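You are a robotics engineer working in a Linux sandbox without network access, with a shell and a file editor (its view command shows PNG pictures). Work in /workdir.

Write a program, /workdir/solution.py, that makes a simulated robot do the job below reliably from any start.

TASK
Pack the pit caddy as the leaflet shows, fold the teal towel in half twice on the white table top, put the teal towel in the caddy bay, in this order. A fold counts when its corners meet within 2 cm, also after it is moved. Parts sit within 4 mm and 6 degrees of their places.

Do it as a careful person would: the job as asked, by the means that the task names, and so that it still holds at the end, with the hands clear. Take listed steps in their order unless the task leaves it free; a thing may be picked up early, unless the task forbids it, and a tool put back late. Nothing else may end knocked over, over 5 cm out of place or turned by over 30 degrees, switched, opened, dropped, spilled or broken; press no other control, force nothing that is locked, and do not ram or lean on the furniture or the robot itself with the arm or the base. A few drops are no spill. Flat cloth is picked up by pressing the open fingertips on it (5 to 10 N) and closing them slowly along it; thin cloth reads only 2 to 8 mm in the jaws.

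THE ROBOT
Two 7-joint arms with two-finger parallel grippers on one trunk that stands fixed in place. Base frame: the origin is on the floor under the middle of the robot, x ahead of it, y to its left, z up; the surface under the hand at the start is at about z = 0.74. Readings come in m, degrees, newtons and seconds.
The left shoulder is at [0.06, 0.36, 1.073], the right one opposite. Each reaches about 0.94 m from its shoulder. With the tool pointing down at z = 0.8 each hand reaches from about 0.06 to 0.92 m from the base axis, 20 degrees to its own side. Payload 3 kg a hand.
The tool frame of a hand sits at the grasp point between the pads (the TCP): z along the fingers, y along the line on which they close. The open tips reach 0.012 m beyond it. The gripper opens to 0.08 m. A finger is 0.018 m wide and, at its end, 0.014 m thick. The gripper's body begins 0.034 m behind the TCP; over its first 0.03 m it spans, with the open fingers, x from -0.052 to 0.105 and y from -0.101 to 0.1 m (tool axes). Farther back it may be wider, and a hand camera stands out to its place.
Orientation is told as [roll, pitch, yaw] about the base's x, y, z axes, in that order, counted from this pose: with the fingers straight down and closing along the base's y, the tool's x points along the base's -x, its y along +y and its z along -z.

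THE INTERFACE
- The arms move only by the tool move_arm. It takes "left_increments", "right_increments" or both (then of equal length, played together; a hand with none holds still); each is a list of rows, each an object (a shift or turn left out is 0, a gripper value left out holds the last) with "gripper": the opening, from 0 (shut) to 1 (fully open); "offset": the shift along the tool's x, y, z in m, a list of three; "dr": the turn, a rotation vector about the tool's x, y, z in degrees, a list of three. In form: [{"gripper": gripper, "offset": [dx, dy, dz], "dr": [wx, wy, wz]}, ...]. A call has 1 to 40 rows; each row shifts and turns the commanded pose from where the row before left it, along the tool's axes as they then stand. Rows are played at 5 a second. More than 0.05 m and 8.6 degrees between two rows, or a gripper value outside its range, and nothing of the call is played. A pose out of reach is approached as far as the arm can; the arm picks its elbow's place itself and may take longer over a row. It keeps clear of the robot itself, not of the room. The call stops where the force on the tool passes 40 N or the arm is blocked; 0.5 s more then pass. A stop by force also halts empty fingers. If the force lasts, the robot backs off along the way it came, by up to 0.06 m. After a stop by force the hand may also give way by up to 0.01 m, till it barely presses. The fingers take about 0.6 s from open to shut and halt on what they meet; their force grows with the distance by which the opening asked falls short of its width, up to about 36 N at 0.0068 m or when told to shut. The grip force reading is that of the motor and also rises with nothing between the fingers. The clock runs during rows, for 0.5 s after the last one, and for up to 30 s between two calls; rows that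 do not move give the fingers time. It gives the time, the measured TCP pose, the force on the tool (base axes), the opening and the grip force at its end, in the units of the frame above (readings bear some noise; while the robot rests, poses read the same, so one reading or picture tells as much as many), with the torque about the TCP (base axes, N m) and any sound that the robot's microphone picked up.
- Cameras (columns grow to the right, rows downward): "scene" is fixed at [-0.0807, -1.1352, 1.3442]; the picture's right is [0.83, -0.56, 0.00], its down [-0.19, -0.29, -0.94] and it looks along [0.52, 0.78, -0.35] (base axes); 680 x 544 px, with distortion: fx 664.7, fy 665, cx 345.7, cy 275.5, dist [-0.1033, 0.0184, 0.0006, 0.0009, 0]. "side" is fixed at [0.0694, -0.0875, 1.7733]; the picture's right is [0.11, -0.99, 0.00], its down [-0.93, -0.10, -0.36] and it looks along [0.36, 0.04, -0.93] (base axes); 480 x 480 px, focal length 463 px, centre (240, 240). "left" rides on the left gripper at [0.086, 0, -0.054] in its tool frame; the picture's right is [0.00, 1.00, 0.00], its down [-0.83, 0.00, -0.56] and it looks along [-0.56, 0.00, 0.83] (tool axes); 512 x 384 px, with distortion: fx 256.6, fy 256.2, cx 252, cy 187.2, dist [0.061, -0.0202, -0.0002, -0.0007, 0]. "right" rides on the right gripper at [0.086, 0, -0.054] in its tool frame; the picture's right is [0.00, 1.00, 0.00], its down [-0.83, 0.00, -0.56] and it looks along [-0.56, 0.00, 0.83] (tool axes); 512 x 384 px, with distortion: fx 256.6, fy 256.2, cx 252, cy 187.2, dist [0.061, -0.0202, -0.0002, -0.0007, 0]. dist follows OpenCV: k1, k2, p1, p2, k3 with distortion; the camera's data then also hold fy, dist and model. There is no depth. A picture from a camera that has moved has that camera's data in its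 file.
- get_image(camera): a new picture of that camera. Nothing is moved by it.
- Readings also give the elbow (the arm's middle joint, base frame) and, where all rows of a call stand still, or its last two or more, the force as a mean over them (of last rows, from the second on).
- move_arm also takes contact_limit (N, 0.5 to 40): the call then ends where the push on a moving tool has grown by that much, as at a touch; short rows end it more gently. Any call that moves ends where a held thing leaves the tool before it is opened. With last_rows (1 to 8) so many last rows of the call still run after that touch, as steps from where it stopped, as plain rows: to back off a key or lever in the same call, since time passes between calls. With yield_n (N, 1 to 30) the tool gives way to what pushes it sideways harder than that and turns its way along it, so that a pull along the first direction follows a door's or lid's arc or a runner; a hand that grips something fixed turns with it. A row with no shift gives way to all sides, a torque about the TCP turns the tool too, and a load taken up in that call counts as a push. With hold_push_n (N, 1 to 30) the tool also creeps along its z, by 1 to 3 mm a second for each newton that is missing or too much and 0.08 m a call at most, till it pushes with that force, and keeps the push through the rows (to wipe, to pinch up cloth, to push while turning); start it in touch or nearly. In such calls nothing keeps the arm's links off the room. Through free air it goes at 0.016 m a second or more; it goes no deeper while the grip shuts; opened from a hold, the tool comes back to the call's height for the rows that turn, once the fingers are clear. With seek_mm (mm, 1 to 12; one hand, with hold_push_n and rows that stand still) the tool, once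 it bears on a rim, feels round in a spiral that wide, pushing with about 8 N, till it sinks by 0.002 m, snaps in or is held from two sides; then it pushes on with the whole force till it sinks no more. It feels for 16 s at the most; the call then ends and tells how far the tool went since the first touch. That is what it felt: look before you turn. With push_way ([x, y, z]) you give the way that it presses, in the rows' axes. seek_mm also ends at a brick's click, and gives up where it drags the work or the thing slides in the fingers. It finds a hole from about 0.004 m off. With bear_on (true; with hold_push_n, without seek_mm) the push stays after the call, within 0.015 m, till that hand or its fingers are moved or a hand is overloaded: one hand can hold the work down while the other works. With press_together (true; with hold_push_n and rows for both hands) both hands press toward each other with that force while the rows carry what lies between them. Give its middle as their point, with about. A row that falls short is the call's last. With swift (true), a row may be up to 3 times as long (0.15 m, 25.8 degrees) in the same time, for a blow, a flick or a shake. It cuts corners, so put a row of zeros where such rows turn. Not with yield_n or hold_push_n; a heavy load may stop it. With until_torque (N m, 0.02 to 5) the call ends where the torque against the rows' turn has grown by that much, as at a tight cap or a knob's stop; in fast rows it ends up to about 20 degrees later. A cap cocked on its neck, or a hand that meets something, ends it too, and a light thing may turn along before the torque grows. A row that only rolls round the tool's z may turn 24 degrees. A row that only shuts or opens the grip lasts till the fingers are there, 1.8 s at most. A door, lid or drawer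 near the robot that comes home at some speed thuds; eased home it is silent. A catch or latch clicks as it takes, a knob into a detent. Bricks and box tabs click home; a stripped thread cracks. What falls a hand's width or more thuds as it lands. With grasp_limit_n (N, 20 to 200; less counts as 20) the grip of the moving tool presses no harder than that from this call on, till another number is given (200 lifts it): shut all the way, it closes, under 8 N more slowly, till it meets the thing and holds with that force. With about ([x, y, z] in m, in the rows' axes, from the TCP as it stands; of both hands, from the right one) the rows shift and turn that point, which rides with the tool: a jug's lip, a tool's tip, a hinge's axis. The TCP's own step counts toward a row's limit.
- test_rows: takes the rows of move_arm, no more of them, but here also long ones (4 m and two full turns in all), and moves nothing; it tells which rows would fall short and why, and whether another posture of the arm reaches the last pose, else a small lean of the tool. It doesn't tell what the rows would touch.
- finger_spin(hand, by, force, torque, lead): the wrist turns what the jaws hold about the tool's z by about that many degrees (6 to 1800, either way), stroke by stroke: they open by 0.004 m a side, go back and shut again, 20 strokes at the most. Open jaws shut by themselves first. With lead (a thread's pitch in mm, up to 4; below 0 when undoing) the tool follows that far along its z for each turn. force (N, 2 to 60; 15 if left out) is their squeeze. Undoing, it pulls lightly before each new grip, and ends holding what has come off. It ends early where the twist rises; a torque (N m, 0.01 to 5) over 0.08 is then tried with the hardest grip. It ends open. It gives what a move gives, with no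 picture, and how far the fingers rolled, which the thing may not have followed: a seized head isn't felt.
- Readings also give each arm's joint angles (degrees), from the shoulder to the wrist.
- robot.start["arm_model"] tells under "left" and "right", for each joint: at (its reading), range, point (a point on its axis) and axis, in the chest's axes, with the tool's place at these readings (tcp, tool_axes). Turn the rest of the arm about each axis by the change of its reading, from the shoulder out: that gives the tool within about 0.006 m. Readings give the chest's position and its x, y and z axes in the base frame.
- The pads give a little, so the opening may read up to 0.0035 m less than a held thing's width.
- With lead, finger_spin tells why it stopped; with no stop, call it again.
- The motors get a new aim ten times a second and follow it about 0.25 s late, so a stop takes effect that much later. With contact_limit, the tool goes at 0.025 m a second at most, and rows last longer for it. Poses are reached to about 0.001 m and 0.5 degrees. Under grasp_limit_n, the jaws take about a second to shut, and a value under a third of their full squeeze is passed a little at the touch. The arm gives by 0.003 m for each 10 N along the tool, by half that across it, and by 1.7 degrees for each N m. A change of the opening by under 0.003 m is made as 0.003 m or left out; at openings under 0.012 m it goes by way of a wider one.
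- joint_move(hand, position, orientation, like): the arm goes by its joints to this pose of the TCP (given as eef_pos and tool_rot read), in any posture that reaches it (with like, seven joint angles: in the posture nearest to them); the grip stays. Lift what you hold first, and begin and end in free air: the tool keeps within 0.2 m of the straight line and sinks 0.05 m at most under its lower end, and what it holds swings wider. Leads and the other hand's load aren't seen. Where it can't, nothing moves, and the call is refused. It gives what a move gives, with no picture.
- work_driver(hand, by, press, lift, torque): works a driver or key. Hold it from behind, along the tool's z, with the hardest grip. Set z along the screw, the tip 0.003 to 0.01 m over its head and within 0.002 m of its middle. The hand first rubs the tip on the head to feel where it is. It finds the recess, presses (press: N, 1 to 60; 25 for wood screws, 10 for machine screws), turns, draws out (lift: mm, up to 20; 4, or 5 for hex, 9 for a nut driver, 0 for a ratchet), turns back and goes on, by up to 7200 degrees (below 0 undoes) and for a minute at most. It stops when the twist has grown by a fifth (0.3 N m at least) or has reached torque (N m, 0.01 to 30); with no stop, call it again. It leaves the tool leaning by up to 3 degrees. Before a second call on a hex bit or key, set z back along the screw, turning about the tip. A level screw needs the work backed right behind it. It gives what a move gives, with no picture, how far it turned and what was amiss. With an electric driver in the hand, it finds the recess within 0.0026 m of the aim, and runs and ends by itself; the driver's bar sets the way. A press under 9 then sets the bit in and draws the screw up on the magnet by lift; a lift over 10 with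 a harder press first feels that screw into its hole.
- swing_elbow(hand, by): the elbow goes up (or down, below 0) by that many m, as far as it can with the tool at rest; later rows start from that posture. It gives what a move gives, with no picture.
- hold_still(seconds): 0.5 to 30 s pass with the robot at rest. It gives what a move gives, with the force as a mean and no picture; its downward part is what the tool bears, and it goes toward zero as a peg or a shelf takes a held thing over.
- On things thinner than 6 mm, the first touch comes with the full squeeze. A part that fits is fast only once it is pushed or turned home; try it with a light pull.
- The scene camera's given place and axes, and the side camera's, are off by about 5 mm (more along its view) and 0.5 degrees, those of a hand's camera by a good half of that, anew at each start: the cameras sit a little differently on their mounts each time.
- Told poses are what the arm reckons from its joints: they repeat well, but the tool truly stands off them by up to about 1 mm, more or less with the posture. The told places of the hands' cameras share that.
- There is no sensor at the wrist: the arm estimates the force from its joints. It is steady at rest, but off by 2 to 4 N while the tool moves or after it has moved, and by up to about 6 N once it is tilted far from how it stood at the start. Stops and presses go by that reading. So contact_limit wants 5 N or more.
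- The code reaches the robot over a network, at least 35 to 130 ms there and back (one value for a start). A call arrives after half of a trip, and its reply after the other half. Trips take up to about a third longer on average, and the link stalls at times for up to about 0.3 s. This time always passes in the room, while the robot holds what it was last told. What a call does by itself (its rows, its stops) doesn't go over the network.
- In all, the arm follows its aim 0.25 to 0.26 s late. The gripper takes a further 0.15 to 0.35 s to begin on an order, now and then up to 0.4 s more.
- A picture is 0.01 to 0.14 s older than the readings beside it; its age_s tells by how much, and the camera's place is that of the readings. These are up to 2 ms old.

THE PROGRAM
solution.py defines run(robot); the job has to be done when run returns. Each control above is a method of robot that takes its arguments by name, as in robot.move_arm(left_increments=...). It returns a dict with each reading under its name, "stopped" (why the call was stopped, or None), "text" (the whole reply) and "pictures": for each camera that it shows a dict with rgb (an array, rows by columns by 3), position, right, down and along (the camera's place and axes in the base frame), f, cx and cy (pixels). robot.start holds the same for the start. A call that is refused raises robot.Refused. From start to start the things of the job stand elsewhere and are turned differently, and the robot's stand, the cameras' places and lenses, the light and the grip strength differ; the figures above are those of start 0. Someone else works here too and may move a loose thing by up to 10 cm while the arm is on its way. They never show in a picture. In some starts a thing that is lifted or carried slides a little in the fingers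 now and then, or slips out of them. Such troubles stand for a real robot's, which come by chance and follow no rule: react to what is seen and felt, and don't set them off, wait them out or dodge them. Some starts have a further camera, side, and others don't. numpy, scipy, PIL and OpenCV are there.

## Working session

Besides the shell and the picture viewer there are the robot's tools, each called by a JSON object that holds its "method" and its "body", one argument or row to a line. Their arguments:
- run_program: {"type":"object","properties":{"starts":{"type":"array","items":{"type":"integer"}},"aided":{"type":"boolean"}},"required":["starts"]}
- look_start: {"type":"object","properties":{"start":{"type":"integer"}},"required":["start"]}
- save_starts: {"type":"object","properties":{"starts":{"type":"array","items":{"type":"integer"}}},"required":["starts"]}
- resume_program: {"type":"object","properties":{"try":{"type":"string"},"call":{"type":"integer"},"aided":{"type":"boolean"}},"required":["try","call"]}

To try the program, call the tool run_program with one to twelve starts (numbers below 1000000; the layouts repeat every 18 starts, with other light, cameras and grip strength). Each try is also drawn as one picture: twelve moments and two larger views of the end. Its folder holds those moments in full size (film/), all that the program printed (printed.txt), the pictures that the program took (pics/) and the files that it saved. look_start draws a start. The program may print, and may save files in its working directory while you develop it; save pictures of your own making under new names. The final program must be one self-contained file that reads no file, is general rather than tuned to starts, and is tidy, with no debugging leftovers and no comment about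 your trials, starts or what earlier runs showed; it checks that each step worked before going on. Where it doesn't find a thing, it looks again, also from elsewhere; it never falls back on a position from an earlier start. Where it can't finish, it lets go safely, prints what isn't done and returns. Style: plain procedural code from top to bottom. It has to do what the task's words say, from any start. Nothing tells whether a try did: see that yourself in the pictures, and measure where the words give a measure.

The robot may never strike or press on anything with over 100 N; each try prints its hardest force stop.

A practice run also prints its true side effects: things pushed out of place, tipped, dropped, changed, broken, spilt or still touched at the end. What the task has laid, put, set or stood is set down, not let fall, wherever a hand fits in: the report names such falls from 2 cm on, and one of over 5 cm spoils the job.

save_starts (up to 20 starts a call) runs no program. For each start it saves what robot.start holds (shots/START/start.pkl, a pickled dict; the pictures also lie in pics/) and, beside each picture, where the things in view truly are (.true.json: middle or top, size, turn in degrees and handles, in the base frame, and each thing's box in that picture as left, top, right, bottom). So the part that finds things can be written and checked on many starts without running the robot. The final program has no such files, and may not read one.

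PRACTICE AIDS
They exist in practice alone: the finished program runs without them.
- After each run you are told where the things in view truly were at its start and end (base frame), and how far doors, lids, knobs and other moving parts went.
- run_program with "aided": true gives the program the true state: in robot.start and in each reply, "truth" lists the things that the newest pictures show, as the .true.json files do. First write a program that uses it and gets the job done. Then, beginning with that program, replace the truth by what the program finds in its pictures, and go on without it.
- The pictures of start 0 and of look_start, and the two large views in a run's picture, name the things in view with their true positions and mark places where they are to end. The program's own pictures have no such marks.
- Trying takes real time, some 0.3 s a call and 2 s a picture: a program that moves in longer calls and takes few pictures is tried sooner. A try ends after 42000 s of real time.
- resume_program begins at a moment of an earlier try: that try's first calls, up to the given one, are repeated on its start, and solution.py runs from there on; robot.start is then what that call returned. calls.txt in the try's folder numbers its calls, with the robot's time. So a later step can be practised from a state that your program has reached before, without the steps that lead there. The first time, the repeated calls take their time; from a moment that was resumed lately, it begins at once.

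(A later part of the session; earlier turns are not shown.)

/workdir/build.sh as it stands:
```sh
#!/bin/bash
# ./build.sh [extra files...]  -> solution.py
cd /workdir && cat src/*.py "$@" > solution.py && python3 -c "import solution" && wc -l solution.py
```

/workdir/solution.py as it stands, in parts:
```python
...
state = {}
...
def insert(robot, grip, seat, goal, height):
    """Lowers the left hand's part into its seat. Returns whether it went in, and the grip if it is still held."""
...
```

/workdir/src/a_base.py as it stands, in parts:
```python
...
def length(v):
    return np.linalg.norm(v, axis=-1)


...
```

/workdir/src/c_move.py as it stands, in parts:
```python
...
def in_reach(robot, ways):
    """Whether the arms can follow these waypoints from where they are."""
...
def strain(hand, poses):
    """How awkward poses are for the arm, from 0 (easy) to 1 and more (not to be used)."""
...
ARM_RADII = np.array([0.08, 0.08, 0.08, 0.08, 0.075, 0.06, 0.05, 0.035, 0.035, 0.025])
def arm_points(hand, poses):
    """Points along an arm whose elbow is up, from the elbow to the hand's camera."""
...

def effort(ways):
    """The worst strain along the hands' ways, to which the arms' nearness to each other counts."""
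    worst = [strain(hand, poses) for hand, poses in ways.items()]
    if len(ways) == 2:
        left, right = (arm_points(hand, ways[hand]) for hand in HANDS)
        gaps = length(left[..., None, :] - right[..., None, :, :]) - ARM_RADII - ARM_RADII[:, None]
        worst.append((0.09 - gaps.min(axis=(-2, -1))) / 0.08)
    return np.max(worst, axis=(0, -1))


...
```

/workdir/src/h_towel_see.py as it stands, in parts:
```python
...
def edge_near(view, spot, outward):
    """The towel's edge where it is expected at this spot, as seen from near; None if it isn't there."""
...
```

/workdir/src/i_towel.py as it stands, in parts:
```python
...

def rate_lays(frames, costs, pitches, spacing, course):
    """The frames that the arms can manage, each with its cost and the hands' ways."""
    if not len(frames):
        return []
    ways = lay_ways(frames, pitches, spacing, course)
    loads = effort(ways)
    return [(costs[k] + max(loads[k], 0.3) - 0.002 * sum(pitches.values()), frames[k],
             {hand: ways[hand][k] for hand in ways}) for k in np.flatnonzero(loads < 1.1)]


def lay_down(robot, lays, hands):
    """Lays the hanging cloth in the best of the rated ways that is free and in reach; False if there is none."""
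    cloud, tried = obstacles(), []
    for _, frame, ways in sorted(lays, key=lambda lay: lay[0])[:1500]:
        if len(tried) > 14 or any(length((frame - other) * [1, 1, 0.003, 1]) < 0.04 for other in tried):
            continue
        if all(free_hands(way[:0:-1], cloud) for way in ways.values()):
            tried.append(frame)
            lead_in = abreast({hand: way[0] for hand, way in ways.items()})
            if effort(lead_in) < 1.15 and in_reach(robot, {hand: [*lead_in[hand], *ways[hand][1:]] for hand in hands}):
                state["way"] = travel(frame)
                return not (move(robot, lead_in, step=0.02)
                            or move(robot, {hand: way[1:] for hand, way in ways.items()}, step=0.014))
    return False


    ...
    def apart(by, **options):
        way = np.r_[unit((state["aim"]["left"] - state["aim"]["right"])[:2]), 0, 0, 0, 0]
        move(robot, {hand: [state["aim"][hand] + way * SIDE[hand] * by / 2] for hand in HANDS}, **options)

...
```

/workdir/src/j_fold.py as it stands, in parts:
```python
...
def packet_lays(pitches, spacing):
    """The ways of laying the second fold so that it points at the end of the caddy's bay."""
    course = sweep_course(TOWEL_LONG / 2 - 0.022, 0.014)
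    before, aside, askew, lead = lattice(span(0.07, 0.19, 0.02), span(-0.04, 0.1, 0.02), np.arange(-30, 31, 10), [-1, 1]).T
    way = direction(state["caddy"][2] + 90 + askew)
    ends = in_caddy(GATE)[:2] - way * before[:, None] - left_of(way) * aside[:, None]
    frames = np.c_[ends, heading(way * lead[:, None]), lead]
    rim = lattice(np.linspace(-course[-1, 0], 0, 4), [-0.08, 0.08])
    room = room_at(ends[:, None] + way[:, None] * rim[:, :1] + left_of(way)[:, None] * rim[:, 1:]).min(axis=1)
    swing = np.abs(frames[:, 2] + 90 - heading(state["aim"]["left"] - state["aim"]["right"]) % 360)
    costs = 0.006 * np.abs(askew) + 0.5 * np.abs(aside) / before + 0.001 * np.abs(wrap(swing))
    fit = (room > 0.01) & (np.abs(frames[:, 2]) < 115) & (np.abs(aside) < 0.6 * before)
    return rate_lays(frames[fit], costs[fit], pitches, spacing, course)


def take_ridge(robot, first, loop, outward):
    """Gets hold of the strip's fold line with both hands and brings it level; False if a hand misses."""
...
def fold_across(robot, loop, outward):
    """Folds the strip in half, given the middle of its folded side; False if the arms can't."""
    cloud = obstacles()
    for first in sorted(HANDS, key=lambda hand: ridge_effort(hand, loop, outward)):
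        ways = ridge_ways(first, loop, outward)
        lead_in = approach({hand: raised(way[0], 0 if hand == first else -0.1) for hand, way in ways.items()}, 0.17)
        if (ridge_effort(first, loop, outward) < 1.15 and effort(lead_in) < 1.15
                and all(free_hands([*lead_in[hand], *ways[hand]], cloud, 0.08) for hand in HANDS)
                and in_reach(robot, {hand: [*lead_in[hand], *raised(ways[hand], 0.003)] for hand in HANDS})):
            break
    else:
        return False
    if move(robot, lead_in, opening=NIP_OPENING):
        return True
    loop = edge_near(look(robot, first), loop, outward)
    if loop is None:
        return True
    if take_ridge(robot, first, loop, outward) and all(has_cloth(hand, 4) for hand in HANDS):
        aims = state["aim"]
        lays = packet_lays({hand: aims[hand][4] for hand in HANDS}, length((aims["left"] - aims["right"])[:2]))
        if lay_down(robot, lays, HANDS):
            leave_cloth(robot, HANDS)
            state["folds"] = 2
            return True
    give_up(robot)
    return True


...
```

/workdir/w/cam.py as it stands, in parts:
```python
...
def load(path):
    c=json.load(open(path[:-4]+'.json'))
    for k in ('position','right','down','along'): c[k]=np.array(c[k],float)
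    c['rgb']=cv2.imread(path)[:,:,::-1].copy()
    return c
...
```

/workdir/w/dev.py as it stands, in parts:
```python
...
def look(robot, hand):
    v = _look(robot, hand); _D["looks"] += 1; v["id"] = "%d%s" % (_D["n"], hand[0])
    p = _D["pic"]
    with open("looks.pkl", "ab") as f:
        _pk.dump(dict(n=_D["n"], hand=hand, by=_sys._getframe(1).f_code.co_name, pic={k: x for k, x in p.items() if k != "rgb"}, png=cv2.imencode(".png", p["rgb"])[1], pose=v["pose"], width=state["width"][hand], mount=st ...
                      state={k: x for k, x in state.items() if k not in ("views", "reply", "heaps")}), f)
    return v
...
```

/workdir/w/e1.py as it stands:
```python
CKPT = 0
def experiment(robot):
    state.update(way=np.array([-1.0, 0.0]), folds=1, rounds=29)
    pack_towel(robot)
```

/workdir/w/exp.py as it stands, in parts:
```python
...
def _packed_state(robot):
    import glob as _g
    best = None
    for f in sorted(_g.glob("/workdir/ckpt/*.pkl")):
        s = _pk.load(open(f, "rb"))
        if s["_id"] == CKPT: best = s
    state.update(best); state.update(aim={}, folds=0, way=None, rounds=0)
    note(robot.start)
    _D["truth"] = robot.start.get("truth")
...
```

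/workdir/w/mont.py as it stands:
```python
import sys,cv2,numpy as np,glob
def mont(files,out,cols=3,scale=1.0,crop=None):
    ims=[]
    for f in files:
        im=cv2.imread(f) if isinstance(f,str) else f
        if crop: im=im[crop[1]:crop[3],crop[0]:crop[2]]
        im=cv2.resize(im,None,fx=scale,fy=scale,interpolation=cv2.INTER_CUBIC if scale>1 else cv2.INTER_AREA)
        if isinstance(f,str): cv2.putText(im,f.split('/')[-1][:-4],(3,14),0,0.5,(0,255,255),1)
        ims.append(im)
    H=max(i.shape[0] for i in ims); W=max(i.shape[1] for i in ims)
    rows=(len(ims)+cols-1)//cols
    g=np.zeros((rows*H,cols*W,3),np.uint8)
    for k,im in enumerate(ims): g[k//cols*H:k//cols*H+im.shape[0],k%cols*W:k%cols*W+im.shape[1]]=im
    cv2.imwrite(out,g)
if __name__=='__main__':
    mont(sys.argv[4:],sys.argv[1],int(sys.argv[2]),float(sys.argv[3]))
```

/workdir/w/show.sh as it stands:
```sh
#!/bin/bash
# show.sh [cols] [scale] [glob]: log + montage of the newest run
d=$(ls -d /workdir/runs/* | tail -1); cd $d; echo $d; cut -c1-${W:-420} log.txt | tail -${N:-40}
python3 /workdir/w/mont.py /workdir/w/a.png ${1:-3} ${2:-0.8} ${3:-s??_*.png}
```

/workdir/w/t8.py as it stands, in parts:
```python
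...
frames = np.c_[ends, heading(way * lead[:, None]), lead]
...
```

```bash
cd /workdir && cat >> w/t8.py <<'EOF'
print('----')
for y,z in ((-.234,.97),(-.364,.97),(-.364,.95),(-.226,.878),(-.114,.778),(-.094,.768),(-.45,.95)):
    L=np.array([[.3985,y,z,0,-20,0]]); R=np.array([[.509,y,z,0,-16,180.]])
    l,r=arm_points('left',L)[0],arm_points('right',R)[0]
    g=length(l[:,None]-r[None])-ARM_RADII-ARM_RADII[:,None]
    print(y,z,round(effort({'left':L,'right':R}),2),strain('left',L),strain('right',R),np.unravel_index(g.argmin(),g.shape),g.min().round(3), l[0].round(2), r[0].round(2))
EOF
python3 w/t8.py | sed -n '/----/,$p'
```

```text
----
-0.234 0.97 1.44 [0.0294] [0.3405] (np.int64(5), np.int64(3)) -0.025 [0.15 0.17 1.32] [ 0.15 -0.34  1.39]
-0.364 0.97 1.58 [0.8847] [0.7002] (np.int64(5), np.int64(3)) -0.036 [0.16 0.08 1.21] [ 0.14 -0.36  1.39]
-0.364 0.95 1.52 [0.8656] [0.7002] (np.int64(5), np.int64(3)) -0.031 [0.16 0.08 1.21] [ 0.15 -0.36  1.39]
-0.226 0.878 1.2 [0.0219] [0.3196] (np.int64(5), np.int64(3)) -0.006 [0.16 0.14 1.29] [ 0.2  -0.32  1.36]
-0.114 0.778 0.85 [0.] [0.0507] (np.int64(5), np.int64(3)) 0.022 [0.18 0.15 1.29] [ 0.27 -0.26  1.3 ]
-0.094 0.768 0.82 [0.] [0.0079] (np.int64(5), np.int64(3)) 0.025 [0.19 0.15 1.29] [ 0.27 -0.25  1.29]
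-0.45 0.95 1.6 [1.6008] [0.9408] (np.int64(5), np.int64(3)) -0.026 [0.17 0.03 1.1 ] [ 0.16 -0.38  1.38]
```

```bash
cd /workdir && python3 - <<'EOF'
p='src/c_move.py'; s=open(p).read()
s=s.replace('''def effort(ways):
    """The worst strain along the hands' ways, to which the arms' nearness to each other counts."""''','''def effort(ways, apart=0.09):
    """The worst strain along the hands' ways; it counts too if the arms aren't this far apart."""''')
s=s.replace("worst.append((0.09 - gaps.min(axis=(-2, -1))) / 0.08)","worst.append((apart - gaps.min(axis=(-2, -1))) / 0.08)")
open(p,'w').write(s)
p='src/i_towel.py'; s=open(p).read()
s=s.replace("def rate_lays(frames, costs, pitches, spacing, course):","def rate_lays(frames, costs, pitches, spacing, course, apart=0.09):")
s=s.replace("    loads = effort(ways)\n    return [(costs[k]","    loads = effort(ways, apart)\n    return [(costs[k]")
s=s.replace('''            if effort(lead_in) < 1.15 and in_reach(robot, {hand: [*lead_in[hand], *ways[hand][1:]] for hand in hands}):''','''            if (effort(lead_in) < max(effort(ways), 0.95) + 0.2
                    and in_reach(robot, {hand: [*lead_in[hand], *ways[hand][1:]] for hand in hands})):''')
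open(p,'w').write(s)
p='src/j_fold.py'; s=open(p).read()
s=s.replace("return rate_lays(frames[fit], costs[fit], pitches, spacing, course)","return rate_lays(frames[fit], costs[fit], pitches, spacing, course, apart=0.04)")
s=s.replace('''    loop = edge_near(look(robot, first), loop, outward)
    if loop is None:
        return True
    if take_ridge(robot, first, loop, outward) and''','''    seen = edge_near(look(robot, first), loop, outward)
    if seen is None:
        return True
    if take_ridge(robot, first, 0.65 * loop + 0.35 * seen, outward) and''')
open(p,'w').write(s)
EOF
./build.sh w/dev.py w/exp.py w/e1.py; python3 w/t8.py | sed -n '/^882/,/----/p' | grep -v "^ \[\|^\[ *0" | head -20
```

```text
2289 solution.py
882 564 0.11910968843807337
27
[1.407  1.4172 1.4202 1.4252 1.4263 1.4296 1.437  1.4407 1.4415 1.444 ]
0.96 [ 0.4043 -0.1022 90.0789  1.    ] [False, True] 1.5022230100338814
0.97 [ 0.4043 -0.0822 90.0789  1.    ] [False, True] 1.4933387594527148
1.01 [ 0.4218 -0.1022 90.0789  1.    ] [False, True] 1.5111460105960677
1.03 [ 0.4218 -0.0822 90.0789  1.    ] [False, True] 1.5027642567675357
1.08 [ 0.3868 -0.0822 90.0789  1.    ] [False, True] 1.4852492590408424
1.12 [ 0.4198 -0.1257 80.0789  1.    ] [False, True] 1.4663543189845059
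1.13 [ 0.4163 -0.1454 80.0789  1.    ] [False, True] 1.4784044444669047
1.13 [  0.4165  -0.082  100.0789   1.    ] [False, True] 1.549774575482495
1.13 [ 0.4232 -0.106  80.0789  1.    ] [False, True] 1.4502784311421217
1.13 [ 0.4393 -0.1021 90.0789  1.    ] [False, True] 1.521397199737158
----
```

{"method": "resume_program", "body": {
  "try": "038_start0",
  "call": 665,
  "aided": true
}}

```text
start 0: the program ran to its end; ended at 1106 s after 26 calls; force stops 0; side effects: none; picture: runs/052_start0/film.png
truly, at the start (base frame, m): white dish wheel middle [0.401, -0.104, 0.752], turned -163.0 degrees; white dish wheel middle [0.381, -0.009, 0.752], turned -73.0 degrees; white dish wheel middle [0.522, -0.069, 0.752], turned 60.0 degrees; white dish wheel middle [0.614, -0.023, 0.752], turned -75.0 degrees; red oil bottle middle [0.305, -0.12, 0.784], turned 99.0 degrees; yellow oil bottle middle [0.663, 0.083, 0.784], turned 179.0 degrees; green oil bottle middle [0.4, -0.232, 0.784], turned -148.0 degrees; purple oil bottle middle [0.53, -0.155, 0.784], turned -168.0 degrees; short race pack middle [0.52, -0.224, 0.788], turned -136.0 degrees; short race pack middle [0.629, -0.112, 0.788], turned -123.0 degrees; teal towel middle [0.697, -0.257, 0.759], its own corners [[0.663, -0.213, 0.744], [0.61, -0.301, 0.741], [0.785, -0.3, 0.741], [0.756, -0.135, 0.741]], 24% lying open; white table top top [0.6, -0.25, 0.74], turned -90.0 degrees; caddy bay top [0.408, 0.18, 0.744], turned -90.0 degrees; leaflet middle [0.795, 0.13, 0.873], turned -88.0 degrees; pit caddy middle [0.46, 0.18, 0.799], turned -90.0 degrees; yellow club t-shirt middle [0.475, -0.608, 0.776], its own corners (two of the hem, then the upper outer ends) [[0.396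, -0.607, 0.742], [0.468, -0.597, 0.742], [0.522, -0.7, 0.741], [0.42, -0.525, 0.741]], the middle of its top edge [0.556, -0.62, 0.745], 19% lying open
truly, at the end (base frame, m): white dish wheel middle [0.554, 0.269, 0.831], turned 177.0 degrees; white dish wheel middle [0.554, 0.268, 0.756], turned -114.0 degrees; white dish wheel middle [0.553, 0.269, 0.806], turned -73.0 degrees; white dish wheel middle [0.554, 0.268, 0.781], turned 116.0 degrees; red oil bottle middle [0.528, 0.209, 0.788], turned 39.0 degrees; yellow oil bottle middle [0.58, 0.209, 0.788], turned 119.0 degrees; green oil bottle middle [0.528, 0.079, 0.788], turned -116.0 degrees; purple oil bottle middle [0.58, 0.079, 0.788], turned 163.0 degrees; short race pack middle [0.554, 0.122, 0.792], turned 90.0 degrees; short race pack middle [0.554, 0.165, 0.792], turned -90.0 degrees; teal towel middle [0.464, -0.202, 0.751], its own corners [[0.527, -0.236, 0.741], [0.528, -0.235, 0.742], [0.538, -0.183, 0.741], [0.531, -0.209, 0.742]], 15% lying open; white table top top [0.6, -0.25, 0.74], turned -90.0 degrees; caddy bay top [0.408, 0.18, 0.744], turned -90.0 degrees; yellow club t-shirt middle [0.475, -0.608, 0.776], its own corners (two of the hem, then the upper outer ends) [[0.396, -0.607, 0.742], [0.468, -0.597, 0.742], [0.522, -0.7, 0.741], [0.42, -0.525, 0.741]], the middle of its top edge [0.556, -0.62, 0.745], 19% lying open; pit caddy middle [0.46, 0.18, 0.799], turned -90.0 degrees
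Traceback (most recent call last):
  File "solution.py", line 2186, in run
    _packed_state(r); experiment(r)
                      ~~~~~~~~~~^^^
  File "solution.py", line 2289, in experiment
    pack_towel(robot)
    ~~~~~~~~~~^^^^^^^
  File "solution.py", line 2031, in pack_towel
    fold_towel(robot)
    ~~~~~~~~~~^^^^^^^
  File "solution.py", line 1955, in fold_towel
    raise Unfinished("the towel could not be folded neatly")
<run_path>.Unfinished: the towel could not be folded neatly
```

```bash
cd /workdir && cat > w/t9.py <<'EOF'
import sys; sys.path.insert(0,'/workdir')
import pickle, numpy as np
import solution as S
from solution import *
st=pickle.load(open('runs/052_start0/state.pkl','rb')); state.update(st)
c=state['heaps']['shirt']; print(state['heaps'].keys(), len(c)); print(c[c[:,1]>-.4][:20], (c[:,1]>-.4).sum())
EOF
python3 w/t9.py; ls runs/052_start0/pics; python3 w/mont.py w/a.png 2 1 $(ls runs/052_start0/pics/*.png | sed -n 2,3p)
```

```text
dict_keys(['shirt']) 2935
[] 0
722_right.json
722_right.png
727_left.json
727_left.png
728_right.json
728_right.png
731_left.json
731_left.png
```

View /workdir/w/a.png

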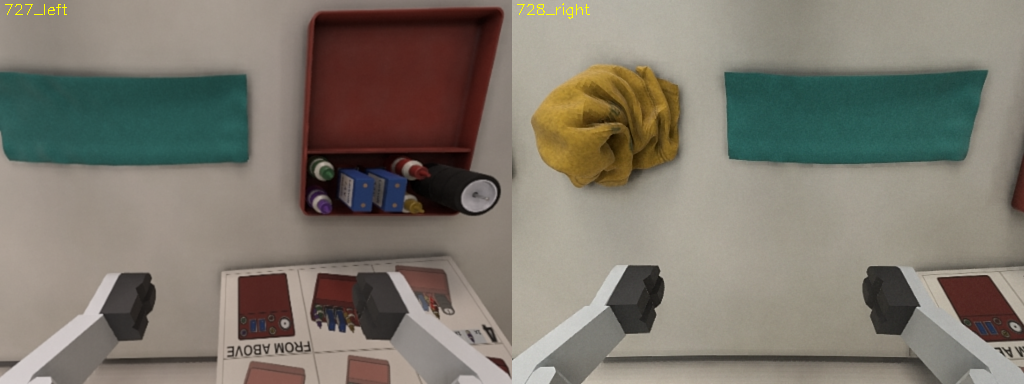

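```bash
cd /workdir && python3 - <<'EOF'
p='src/g_pack.py'; s=open(p).read()
s=s.rstrip('\n')+'\n    state["parts"] = []\n'
open(p,'w').write(s)
p='w/exp.py'; s=open(p).read()
s=s.replace("state.update(aim={}, folds=0, way=None, rounds=0)","state.update(aim={}, folds=0, way=None, rounds=0, parts=[])")
open(p,'w').write(s)
EOF
sed -i "s/state.update(st)$/state.update(st, parts=[])/" w/t8.py
./build.sh w/dev.py w/exp.py w/e1.py; python3 w/t8.py | sed -n '/^882/,/----/p' | grep -v "^ \[\|^\[ *0" | head -8
```

```text
2290 solution.py
882 564 0.11910968843807337
27
[1.407  1.4172 1.4202 1.4252 1.4263 1.4296 1.437  1.4407 1.4415 1.444 ]
0.96 [ 0.4043 -0.1022 90.0789  1.    ] [True, True] 1.5022230100338814
0.97 [ 0.4043 -0.0822 90.0789  1.    ] [True, True] 1.4933387594527148
1.01 [ 0.4218 -0.1022 90.0789  1.    ] [True, True] 1.5111460105960677
1.03 [ 0.4218 -0.0822 90.0789  1.    ] [True, True] 1.5027642567675357
1.08 [ 0.3868 -0.0822 90.0789  1.    ] [True, True] 1.4852492590408424
```

{"method": "resume_program", "body": {
  "try": "038_start0",
  "call": 665,
  "aided": true
}}

```text
start 0: the program ran to its end; ended at 1164 s after 57 calls; force stops 0; side effects: none; picture: runs/053_start0/film.png
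truly, at the start (base frame, m): white dish wheel middle [0.401, -0.104, 0.752], turned -163.0 degrees; white dish wheel middle [0.381, -0.009, 0.752], turned -73.0 degrees; white dish wheel middle [0.522, -0.069, 0.752], turned 60.0 degrees; white dish wheel middle [0.614, -0.023, 0.752], turned -75.0 degrees; red oil bottle middle [0.305, -0.12, 0.784], turned 99.0 degrees; yellow oil bottle middle [0.663, 0.083, 0.784], turned 179.0 degrees; green oil bottle middle [0.4, -0.232, 0.784], turned -148.0 degrees; purple oil bottle middle [0.53, -0.155, 0.784], turned -168.0 degrees; short race pack middle [0.52, -0.224, 0.788], turned -136.0 degrees; short race pack middle [0.629, -0.112, 0.788], turned -123.0 degrees; teal towel middle [0.697, -0.257, 0.759], its own corners [[0.663, -0.213, 0.744], [0.61, -0.301, 0.741], [0.785, -0.3, 0.741], [0.756, -0.135, 0.741]], 24% lying open; white table top top [0.6, -0.25, 0.74], turned -90.0 degrees; caddy bay top [0.408, 0.18, 0.744], turned -90.0 degrees; leaflet middle [0.795, 0.13, 0.873], turned -88.0 degrees; pit caddy middle [0.46, 0.18, 0.799], turned -90.0 degrees; yellow club t-shirt middle [0.475, -0.608, 0.776], its own corners (two of the hem, then the upper outer ends) [[0.396, -0.607, 0.742], [0.468, -0.597, 0.742], [0.522, -0.7, 0.741], [0.42, -0.525, 0.741]], the middle of its top edge [0.556, -0.62, 0.745], 19% lying open
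truly, at the end (base frame, m): white dish wheel middle [0.554, 0.269, 0.831], turned 177.0 degrees; white dish wheel middle [0.554, 0.268, 0.756], turned -114.0 degrees; white dish wheel middle [0.553, 0.269, 0.806], turned -73.0 degrees; white dish wheel middle [0.553, 0.268, 0.781], turned 116.0 degrees; red oil bottle middle [0.528, 0.208, 0.788], turned 39.0 degrees; yellow oil bottle middle [0.579, 0.208, 0.788], turned 119.0 degrees; green oil bottle middle [0.528, 0.078, 0.788], turned -116.0 degrees; purple oil bottle middle [0.58, 0.079, 0.788], turned 163.0 degrees; short race pack middle [0.554, 0.122, 0.792], turned 90.0 degrees; short race pack middle [0.554, 0.164, 0.792], turned -90.0 degrees; teal towel middle [0.406, 0.181, 0.748], its own corners [[0.461, 0.081, 0.75], [0.461, 0.083, 0.751], [0.47, 0.09, 0.745], [0.461, 0.08, 0.748]], 26% lying open; white table top top [0.6, -0.25, 0.74], turned -90.0 degrees; caddy bay top [0.408, 0.18, 0.744], turned -90.0 degrees; pit caddy middle [0.46, 0.18, 0.799], turned -90.0 degrees; yellow club t-shirt middle [0.475, -0.608, 0.776], its own corners (two of the hem, then the upper outer ends) [[0.396, -0.607, 0.742], [0.468, -0.597, 0.742], [0.522, -0.7, 0.741], [0.42, -0.525, 0.741]], the middle of its top edge [0.556, -0.62, 0.745], 19% lying open; leaflet middle [0.81, 0.128, 0.873], turned -85.0 degrees
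```

```bash
cd /workdir && N=200 W=220 w/show.sh 3 1 | grep -v "SWING\|set_jaws\|move None"
```

```text
/workdir/runs/053_start0
   6 1060.6 TRUE [ 0.513 -0.432  0.741  0.519 -0.431  0.741  0.521 -0.038  0.742  0.518 -0.036  0.741] [0.006 0.393 0.004 0.396 0.394 0.395]
   6 1060.6 RECT [391. 136. 392. 134.] 5.4 -> [[ 0.3883 -0.2338], [-1.     -0.0005]]
   6 1060.6 clean_edge -> None 
   6 1060.6 > fold_across  [ 0.3883 -0.2338] [-1.     -0.0005]
   7 1060.6  in_reach -> True 
   9 1068.2  edge_near view9l [ 0.3883 -0.2338] [-1.     -0.0005] -> [ 0.3978 -0.2338] 
   9 1068.2  > take_ridge  left [ 0.3916 -0.2338] [-1.     -0.0005]
  13 1082.0   nip  left [  0.4022  -0.2338   0.7539   0.     -15.       0.0291] -> True {left:0.0038,right:0.0499} 
  17 1091.4  take_ridge -> True 
  18 1091.4   in_reach -> True 
  20 1099.5  lay_down -> True [-0.0014  1.    ] [  0.35  -0.1    0.77  -0.05 -20.1    0.11] [  0.46  -0.1    0.77   0.02 -15.92 180.03] 
  22 1103.9 fold_across -> True 
  27 1116.0 TRUE [ 0.49  -0.266  0.744  0.493 -0.259  0.743  0.5   -0.244  0.744  0.487 -0.264  0.742] [0.008 0.017 0.024 0.004 0.024 0.008]
  27 1116.0 refit_caddy [view27l] [0.4609 0.1806 0.0789] -> [[0.4592 0.18   0.1624], 1] 
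  27 1116.0 RECT [204. 145. 197. 138.] 6.8 -> [[ 0.3996 -0.0785], [-0.1658  0.9862]]
  27 1116.0 > draw_packet  [ 0.3996 -0.0785] [-0.1658  0.9862] [[-0.0554 -0.2563  0.06  ]
 [-0.0537 -0.2345  0.04  ]
 [-0.052  -0.2127  0.014 ]]
  28 1116.0  in_reach -> True 
  30 1119.2  edge_near view30l [ 0.3996 -0.0785] [-0.1658  0.9862] -> [ 0.3995 -0.078 ] 
  34 1125.8  nip  left [  0.4059  -0.0825   0.7572  -7.     -15.       9.542 ] -> True {left:0.0038,right:0.0797} 
  37 1131.3 draw_packet -> True 
  42 1138.5 TRUE [ 0.481 -0.212  0.744  0.484 -0.206  0.744  0.493 -0.194  0.744  0.48  -0.213  0.743] [0.007 0.015 0.023 0.002 0.022 0.008]
  42 1138.5 refit_caddy [view42l] [0.4592 0.18   0.1624] -> [[0.4598 0.1796 0.1173], 1] 
  42 1138.5 RECT [203. 145. 196. 137.] 7.4 -> [[ 0.4084 -0.0187], [-0.0731  0.9973]]
  42 1138.5 > draw_packet  [ 0.4084 -0.0187] [-0.0731  0.9973] arr(6, 3)
  43 1138.5  in_reach -> True 
  45 1141.6  edge_near view45l [ 0.4084 -0.0187] [-0.0731  0.9973] -> [ 0.4084 -0.0192] 
  49 1148.3  nip  left [ 0.4025 -0.0251  0.7569 -7.     12.      4.1926] -> True {left:0.0042,right:0.0797} 
  52 1158.2 draw_packet -> True 
  57 1164.0 TRUE [0.461 0.081 0.75  0.461 0.083 0.751 0.47  0.09  0.745 0.461 0.08  0.748] [0.002 0.013 0.014 0.002 0.014 0.004]
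  57 1164.0 refit_caddy [view57l] [0.4598 0.1796 0.1173] -> [[0.4597 0.1796 0.1912], 1] 
  57 1164.0 RECT [203. 144. 203. 137.] 5 -> [[0.4082 0.2853], [0.0479 0.9989]]
```

View /workdir/runs/053_start0/film.png

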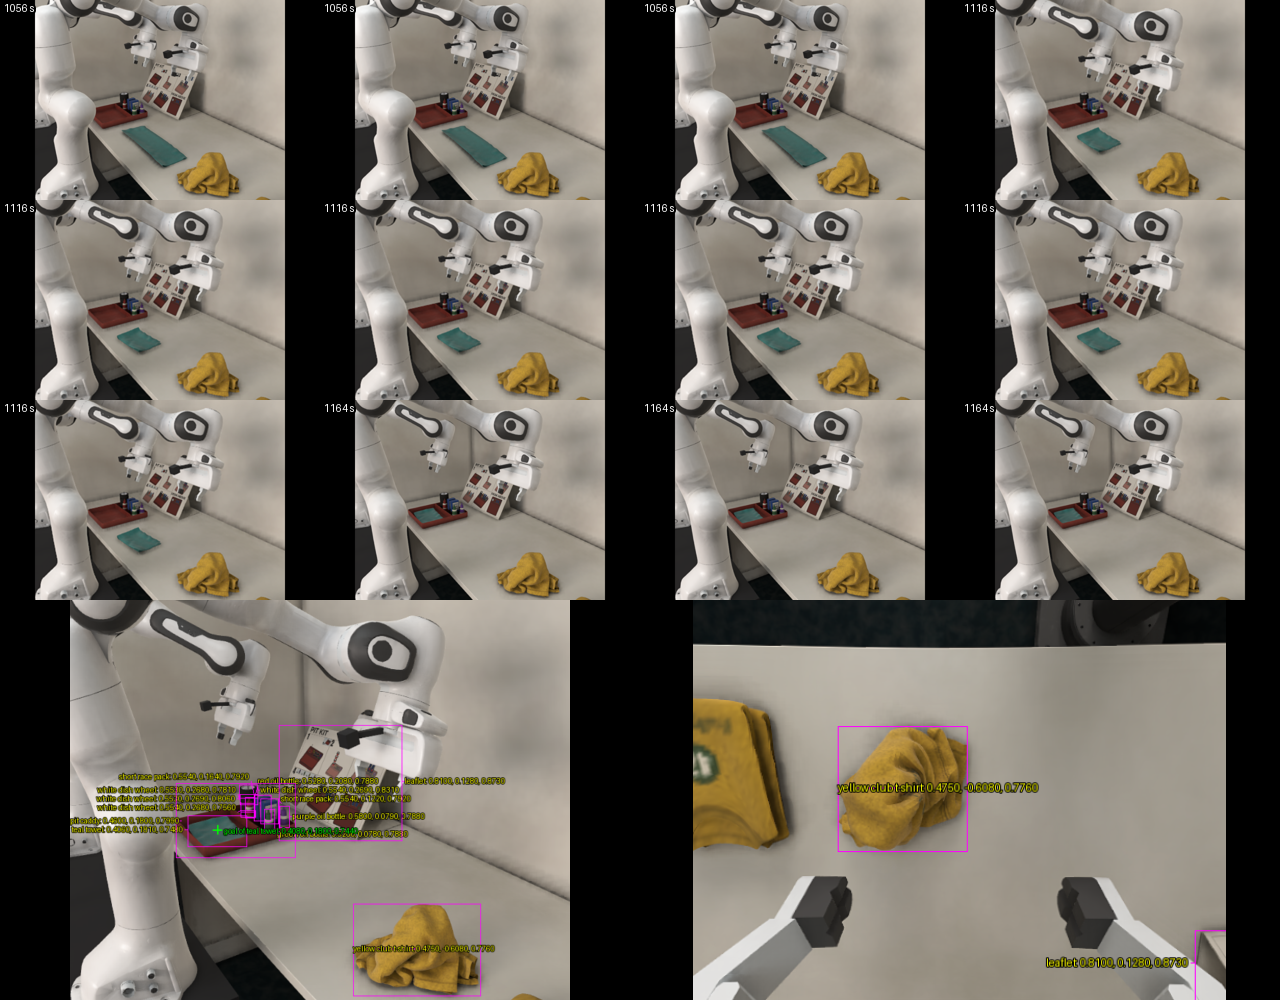

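```bash
cd /workdir; python3 w/mont.py w/a.png 4 1 runs/053_start0/s0*.png
```

```text
(no output)
```

View /workdir/w/a.png

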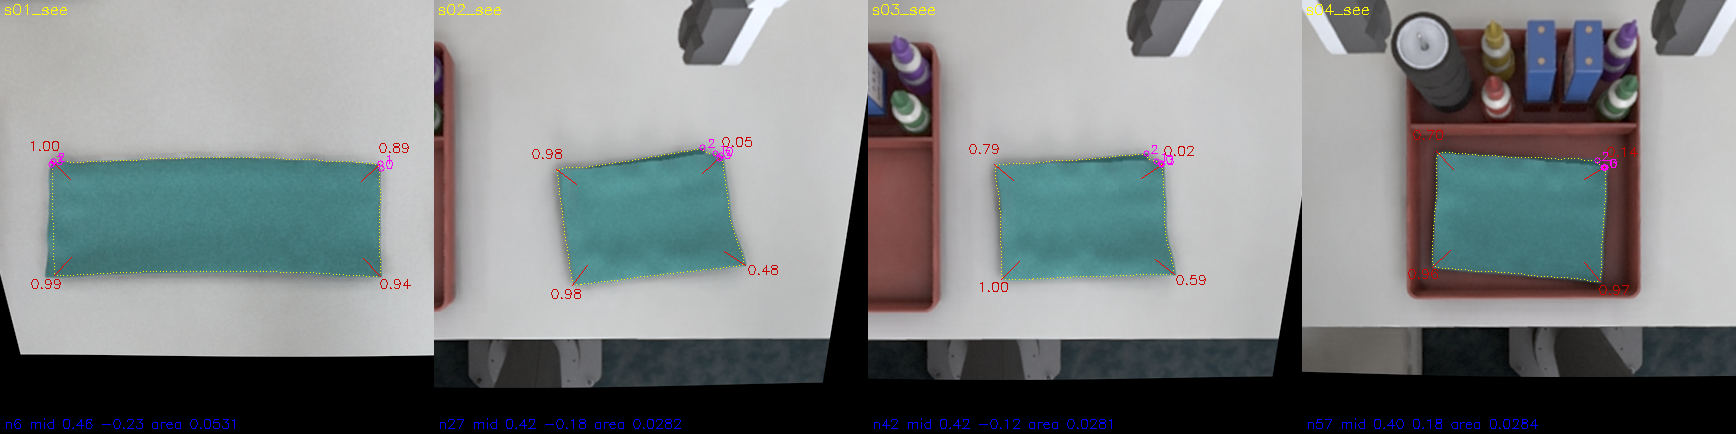

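```bash
cd /workdir && sed -n '/^def experiment/,$p' runs/048_start0/solution.py; cut -c1-200 runs/048_start0/log.txt | grep -v "move None\|SWING" | tail -40
```

```text
def experiment(robot):
    move(robot, {"left": [state["aim"]["left"] + [0, 0.03, 0.1, 0, 0, 0]], "right": [state["aim"]["right"] + [0.06, -0.05, 0.1, 0, 0, 0]]})
    go(robot, "right", np.r_[0.55, -0.45, 1.08, 0, 0, 100]); hop(robot, {"right": rest_pose("right")})
    for roll, W, off in ((-7, 0.03, 0.008), (-7, 0.03, 0.008), (-9, 0.024, 0.008), (-4, 0.03, 0.008), (-7, 0.036, 0.008)):
        hop(robot, {"left": np.r_[0.5, -0.13, 1.0, 0, 25, 0]}, opening=W)
        v = look(robot, "left"); o = towel_outline([v], *work_area())
        c, stray = rectangle_of(o); log("RECT", length(np.roll(c, -1, 0) - c), stray, "try", roll, W, off)
        k = 1 if (c[1] + c[2])[1] > (c[3] + c[0])[1] else 3
        edge = (c[k] + c[(k + 1) % 4]) / 2; out = unit(edge - c.mean(0))
        yaw = heading(out) - 90
        if edge[1] > -0.09:
            p = fingertips_down(c.mean(0), 0, -15)
            go(robot, "left", raised(p, 0.03), opening=0); go(robot, "left", raised(p, 0.008))
            note(robot.move_arm(left_increments=[{}] * 4 + [{"offset": (np.r_[-out * 0.008, 0] @ tool_axes(p)).tolist()}] * 8, hold_push_n=4, push_way=(-UP @ tool_axes(p)).tolist()), exact=["left"])
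            go(robot, "left", raised(state["aim"]["left"], 0.05)); T(robot, "pushed")
            hop(robot, {"left": np.r_[0.5, -0.18, 1.0, 0, 25, 0]}, opening=W)
            c, stray = rectangle_of(towel_outline([look(robot, "left")], *work_area()))
            k = 1 if (c[1] + c[2])[1] > (c[3] + c[0])[1] else 3
            edge = (c[k] + c[(k + 1) % 4]) / 2; out = unit(edge - c.mean(0)); yaw = heading(out) - 90
        pose = fingertips_down(edge + out * (off - W / 2), yaw, -15) + [0, 0, -np.sin(np.radians(roll)) * (W / 2 + 0.012), roll, 0, 0]
        pose[:2] -= out * np.sin(np.radians(roll)) * 0.012
        go(robot, "left", raised(pose, 0.1), raised(pose, 0.03), step=0.03); trust_readings("left")
        go(robot, "left", raised(pose, 0.005), contact_limit=8)
        n = int(W / 0.004)
        rows = [{}] * 4 + [{"gripper": W * (1 - (k + 1) / n) / 0.08, "offset": [0, -W / 2 / n, 0]} for k in range(n)] + [{}] * 2
        note(robot.move_arm(left_increments=rows, hold_push_n=5, push_way=(-UP @ tool_axes(pose)).tolist(), grasp_limit_n=200), exact=["left"])
        hsnap(robot, "left", "shut"); T(robot, "shut")
        a = state["aim"]["left"].copy(); a[3] = 0; f = np.r_[out, 0, 0, 0, 0]
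        go(robot, "left", raised(a, 0.015), raised(a, 0.075) + f * 0.03, step=0.012, opening=0); hsnap(robot, "left", "up")
        go(robot, "left", raised(a, 0.012) + f * 0.085, step=0.012)
        set_jaws(robot, "left", 0.035); go(robot, "left", raised(state["aim"]["left"], 0.06), step=0.02)
        T(robot, "end")
   5 1137.1 RECT [0.2044 0.1377 0.2019 0.1404] 0.002957 try -7 0.03 0.008
  10 1144.1 pushed short L1..L4 [20.  1. -1.  7.] x [ 5. -4.  3.  4.] [ 7. 13. 21.  7. 20. 10.] 0
  17 1155.3 shut short L1..L4 [20.  1. -1.  7.] x [ 6. -3.  3.  5.] [ 7. 13. 21.  6. 20. 10.] 0.0045
  21 1161.9 set_jaws  left 0.035 -> 0.0349 
  23 1163.1 end short L1..L4 [14. -1.  1.  8.] x [ 6. -2.  3.  4.] [ 7.  7. 17.  5. 14. 11.] 0.0349
  25 1166.1 RECT [0.2037 0.1382 0.2015 0.1402] 0.002948 try -7 0.03 0.008
  30 1173.1 pushed short L1..L4 [21.  4. -4.  3.] x [ 4. -3.  4.  6.] [ 6. 18. 18. 10. 24.  9.] 0
  37 1183.6 shut short L1..L4 [21.  4. -4.  4.] x [ 4. -3.  3.  5.] [ 7. 17. 18.  9. 24.  8.] 0.007
  41 1189.4 set_jaws  left 0.035 -> 0.0352 
  43 1190.6 end short L1..L4 [14.  1. -1.  7.] x [ 3. -3.  3.  4.] [ 7.  8. 14.  6. 14.  9.] 0.0352
  45 1193.7 RECT [0.2047 0.139  0.2021 0.14  ] 0.002861 try -9 0.024 0.008
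  50 1200.7 pushed short L1..L4 [18.  4. -4.  3.] x [ 2. -4.  4.  5.] [ 6. 16. 16. 11. 22.  9.] 0
  57 1212.2 shut short L1..L4 [16.  2. -2.  5.] x [ 3. -3.  4.  5.] [ 6. 12. 16.  8. 18.  9.] 0.0045
  61 1219.0 set_jaws  left 0.035 -> 0.0349 
  63 1220.2 end short L1..L4 [13. -1.  1.  7.] x [ 2. -3.  2.  3.] [ 6.  7. 14.  5. 12.  9.] 0.0349
  65 1223.3 RECT [0.2043 0.1398 0.2037 0.1396] 0.002917 try -4 0.03 0.008
  70 1230.4 pushed short L1..L4 [18.  4. -4.  1.] x [ 1. -4.  5.  6.] [ 5. 18. 15. 12. 22. 10.] 0
  77 1242.5 shut short L1..L4 [16.  4. -4.  2.] x [ 1. -4.  4.  5.] [ 5. 16. 14. 11. 20.  9.] 0.0058
  81 1248.3 set_jaws  left 0.035 -> 0.0349 
  83 1249.7 end short L1..L4 [12. -1.  1.  6.] x [ 1. -3.  4.  4.] [ 5.  8. 14.  7. 13.  9.] 0.0352
  85 1252.7 RECT [0.2045 0.1403 0.2042 0.1396] 0.002973 try -7 0.036 0.008
  90 1259.5 pushed short L1..L4 [ 25.  11. -12.  -8.] x [-2. -6.  6.  6.] [ 4. 34. 15. 26. 38. 23.] 0
  97 1270.8 shut short L1..L4 [ 25.  11. -12.  -8.] x [-2. -6.  6.  6.] [ 4. 34. 15. 26. 38. 23.] 0.0045
 100 1273.3 STOP stopped in row 7 (left hand): the force on the tool passed its limit at 52 N (the readings are from after the stop); the commanded pose is now the measured one [] [l, [0.4415 0.0654 0
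 101 1276.8 set_jaws  left 0.035 -> 0.0352 
 103 1278.0 end short L1..L4 [ 25.  12. -12.  -7.] x [-4. -7.  6.  6.] [ 5. 34. 13. 27. 38. 23.] 0.0352
```

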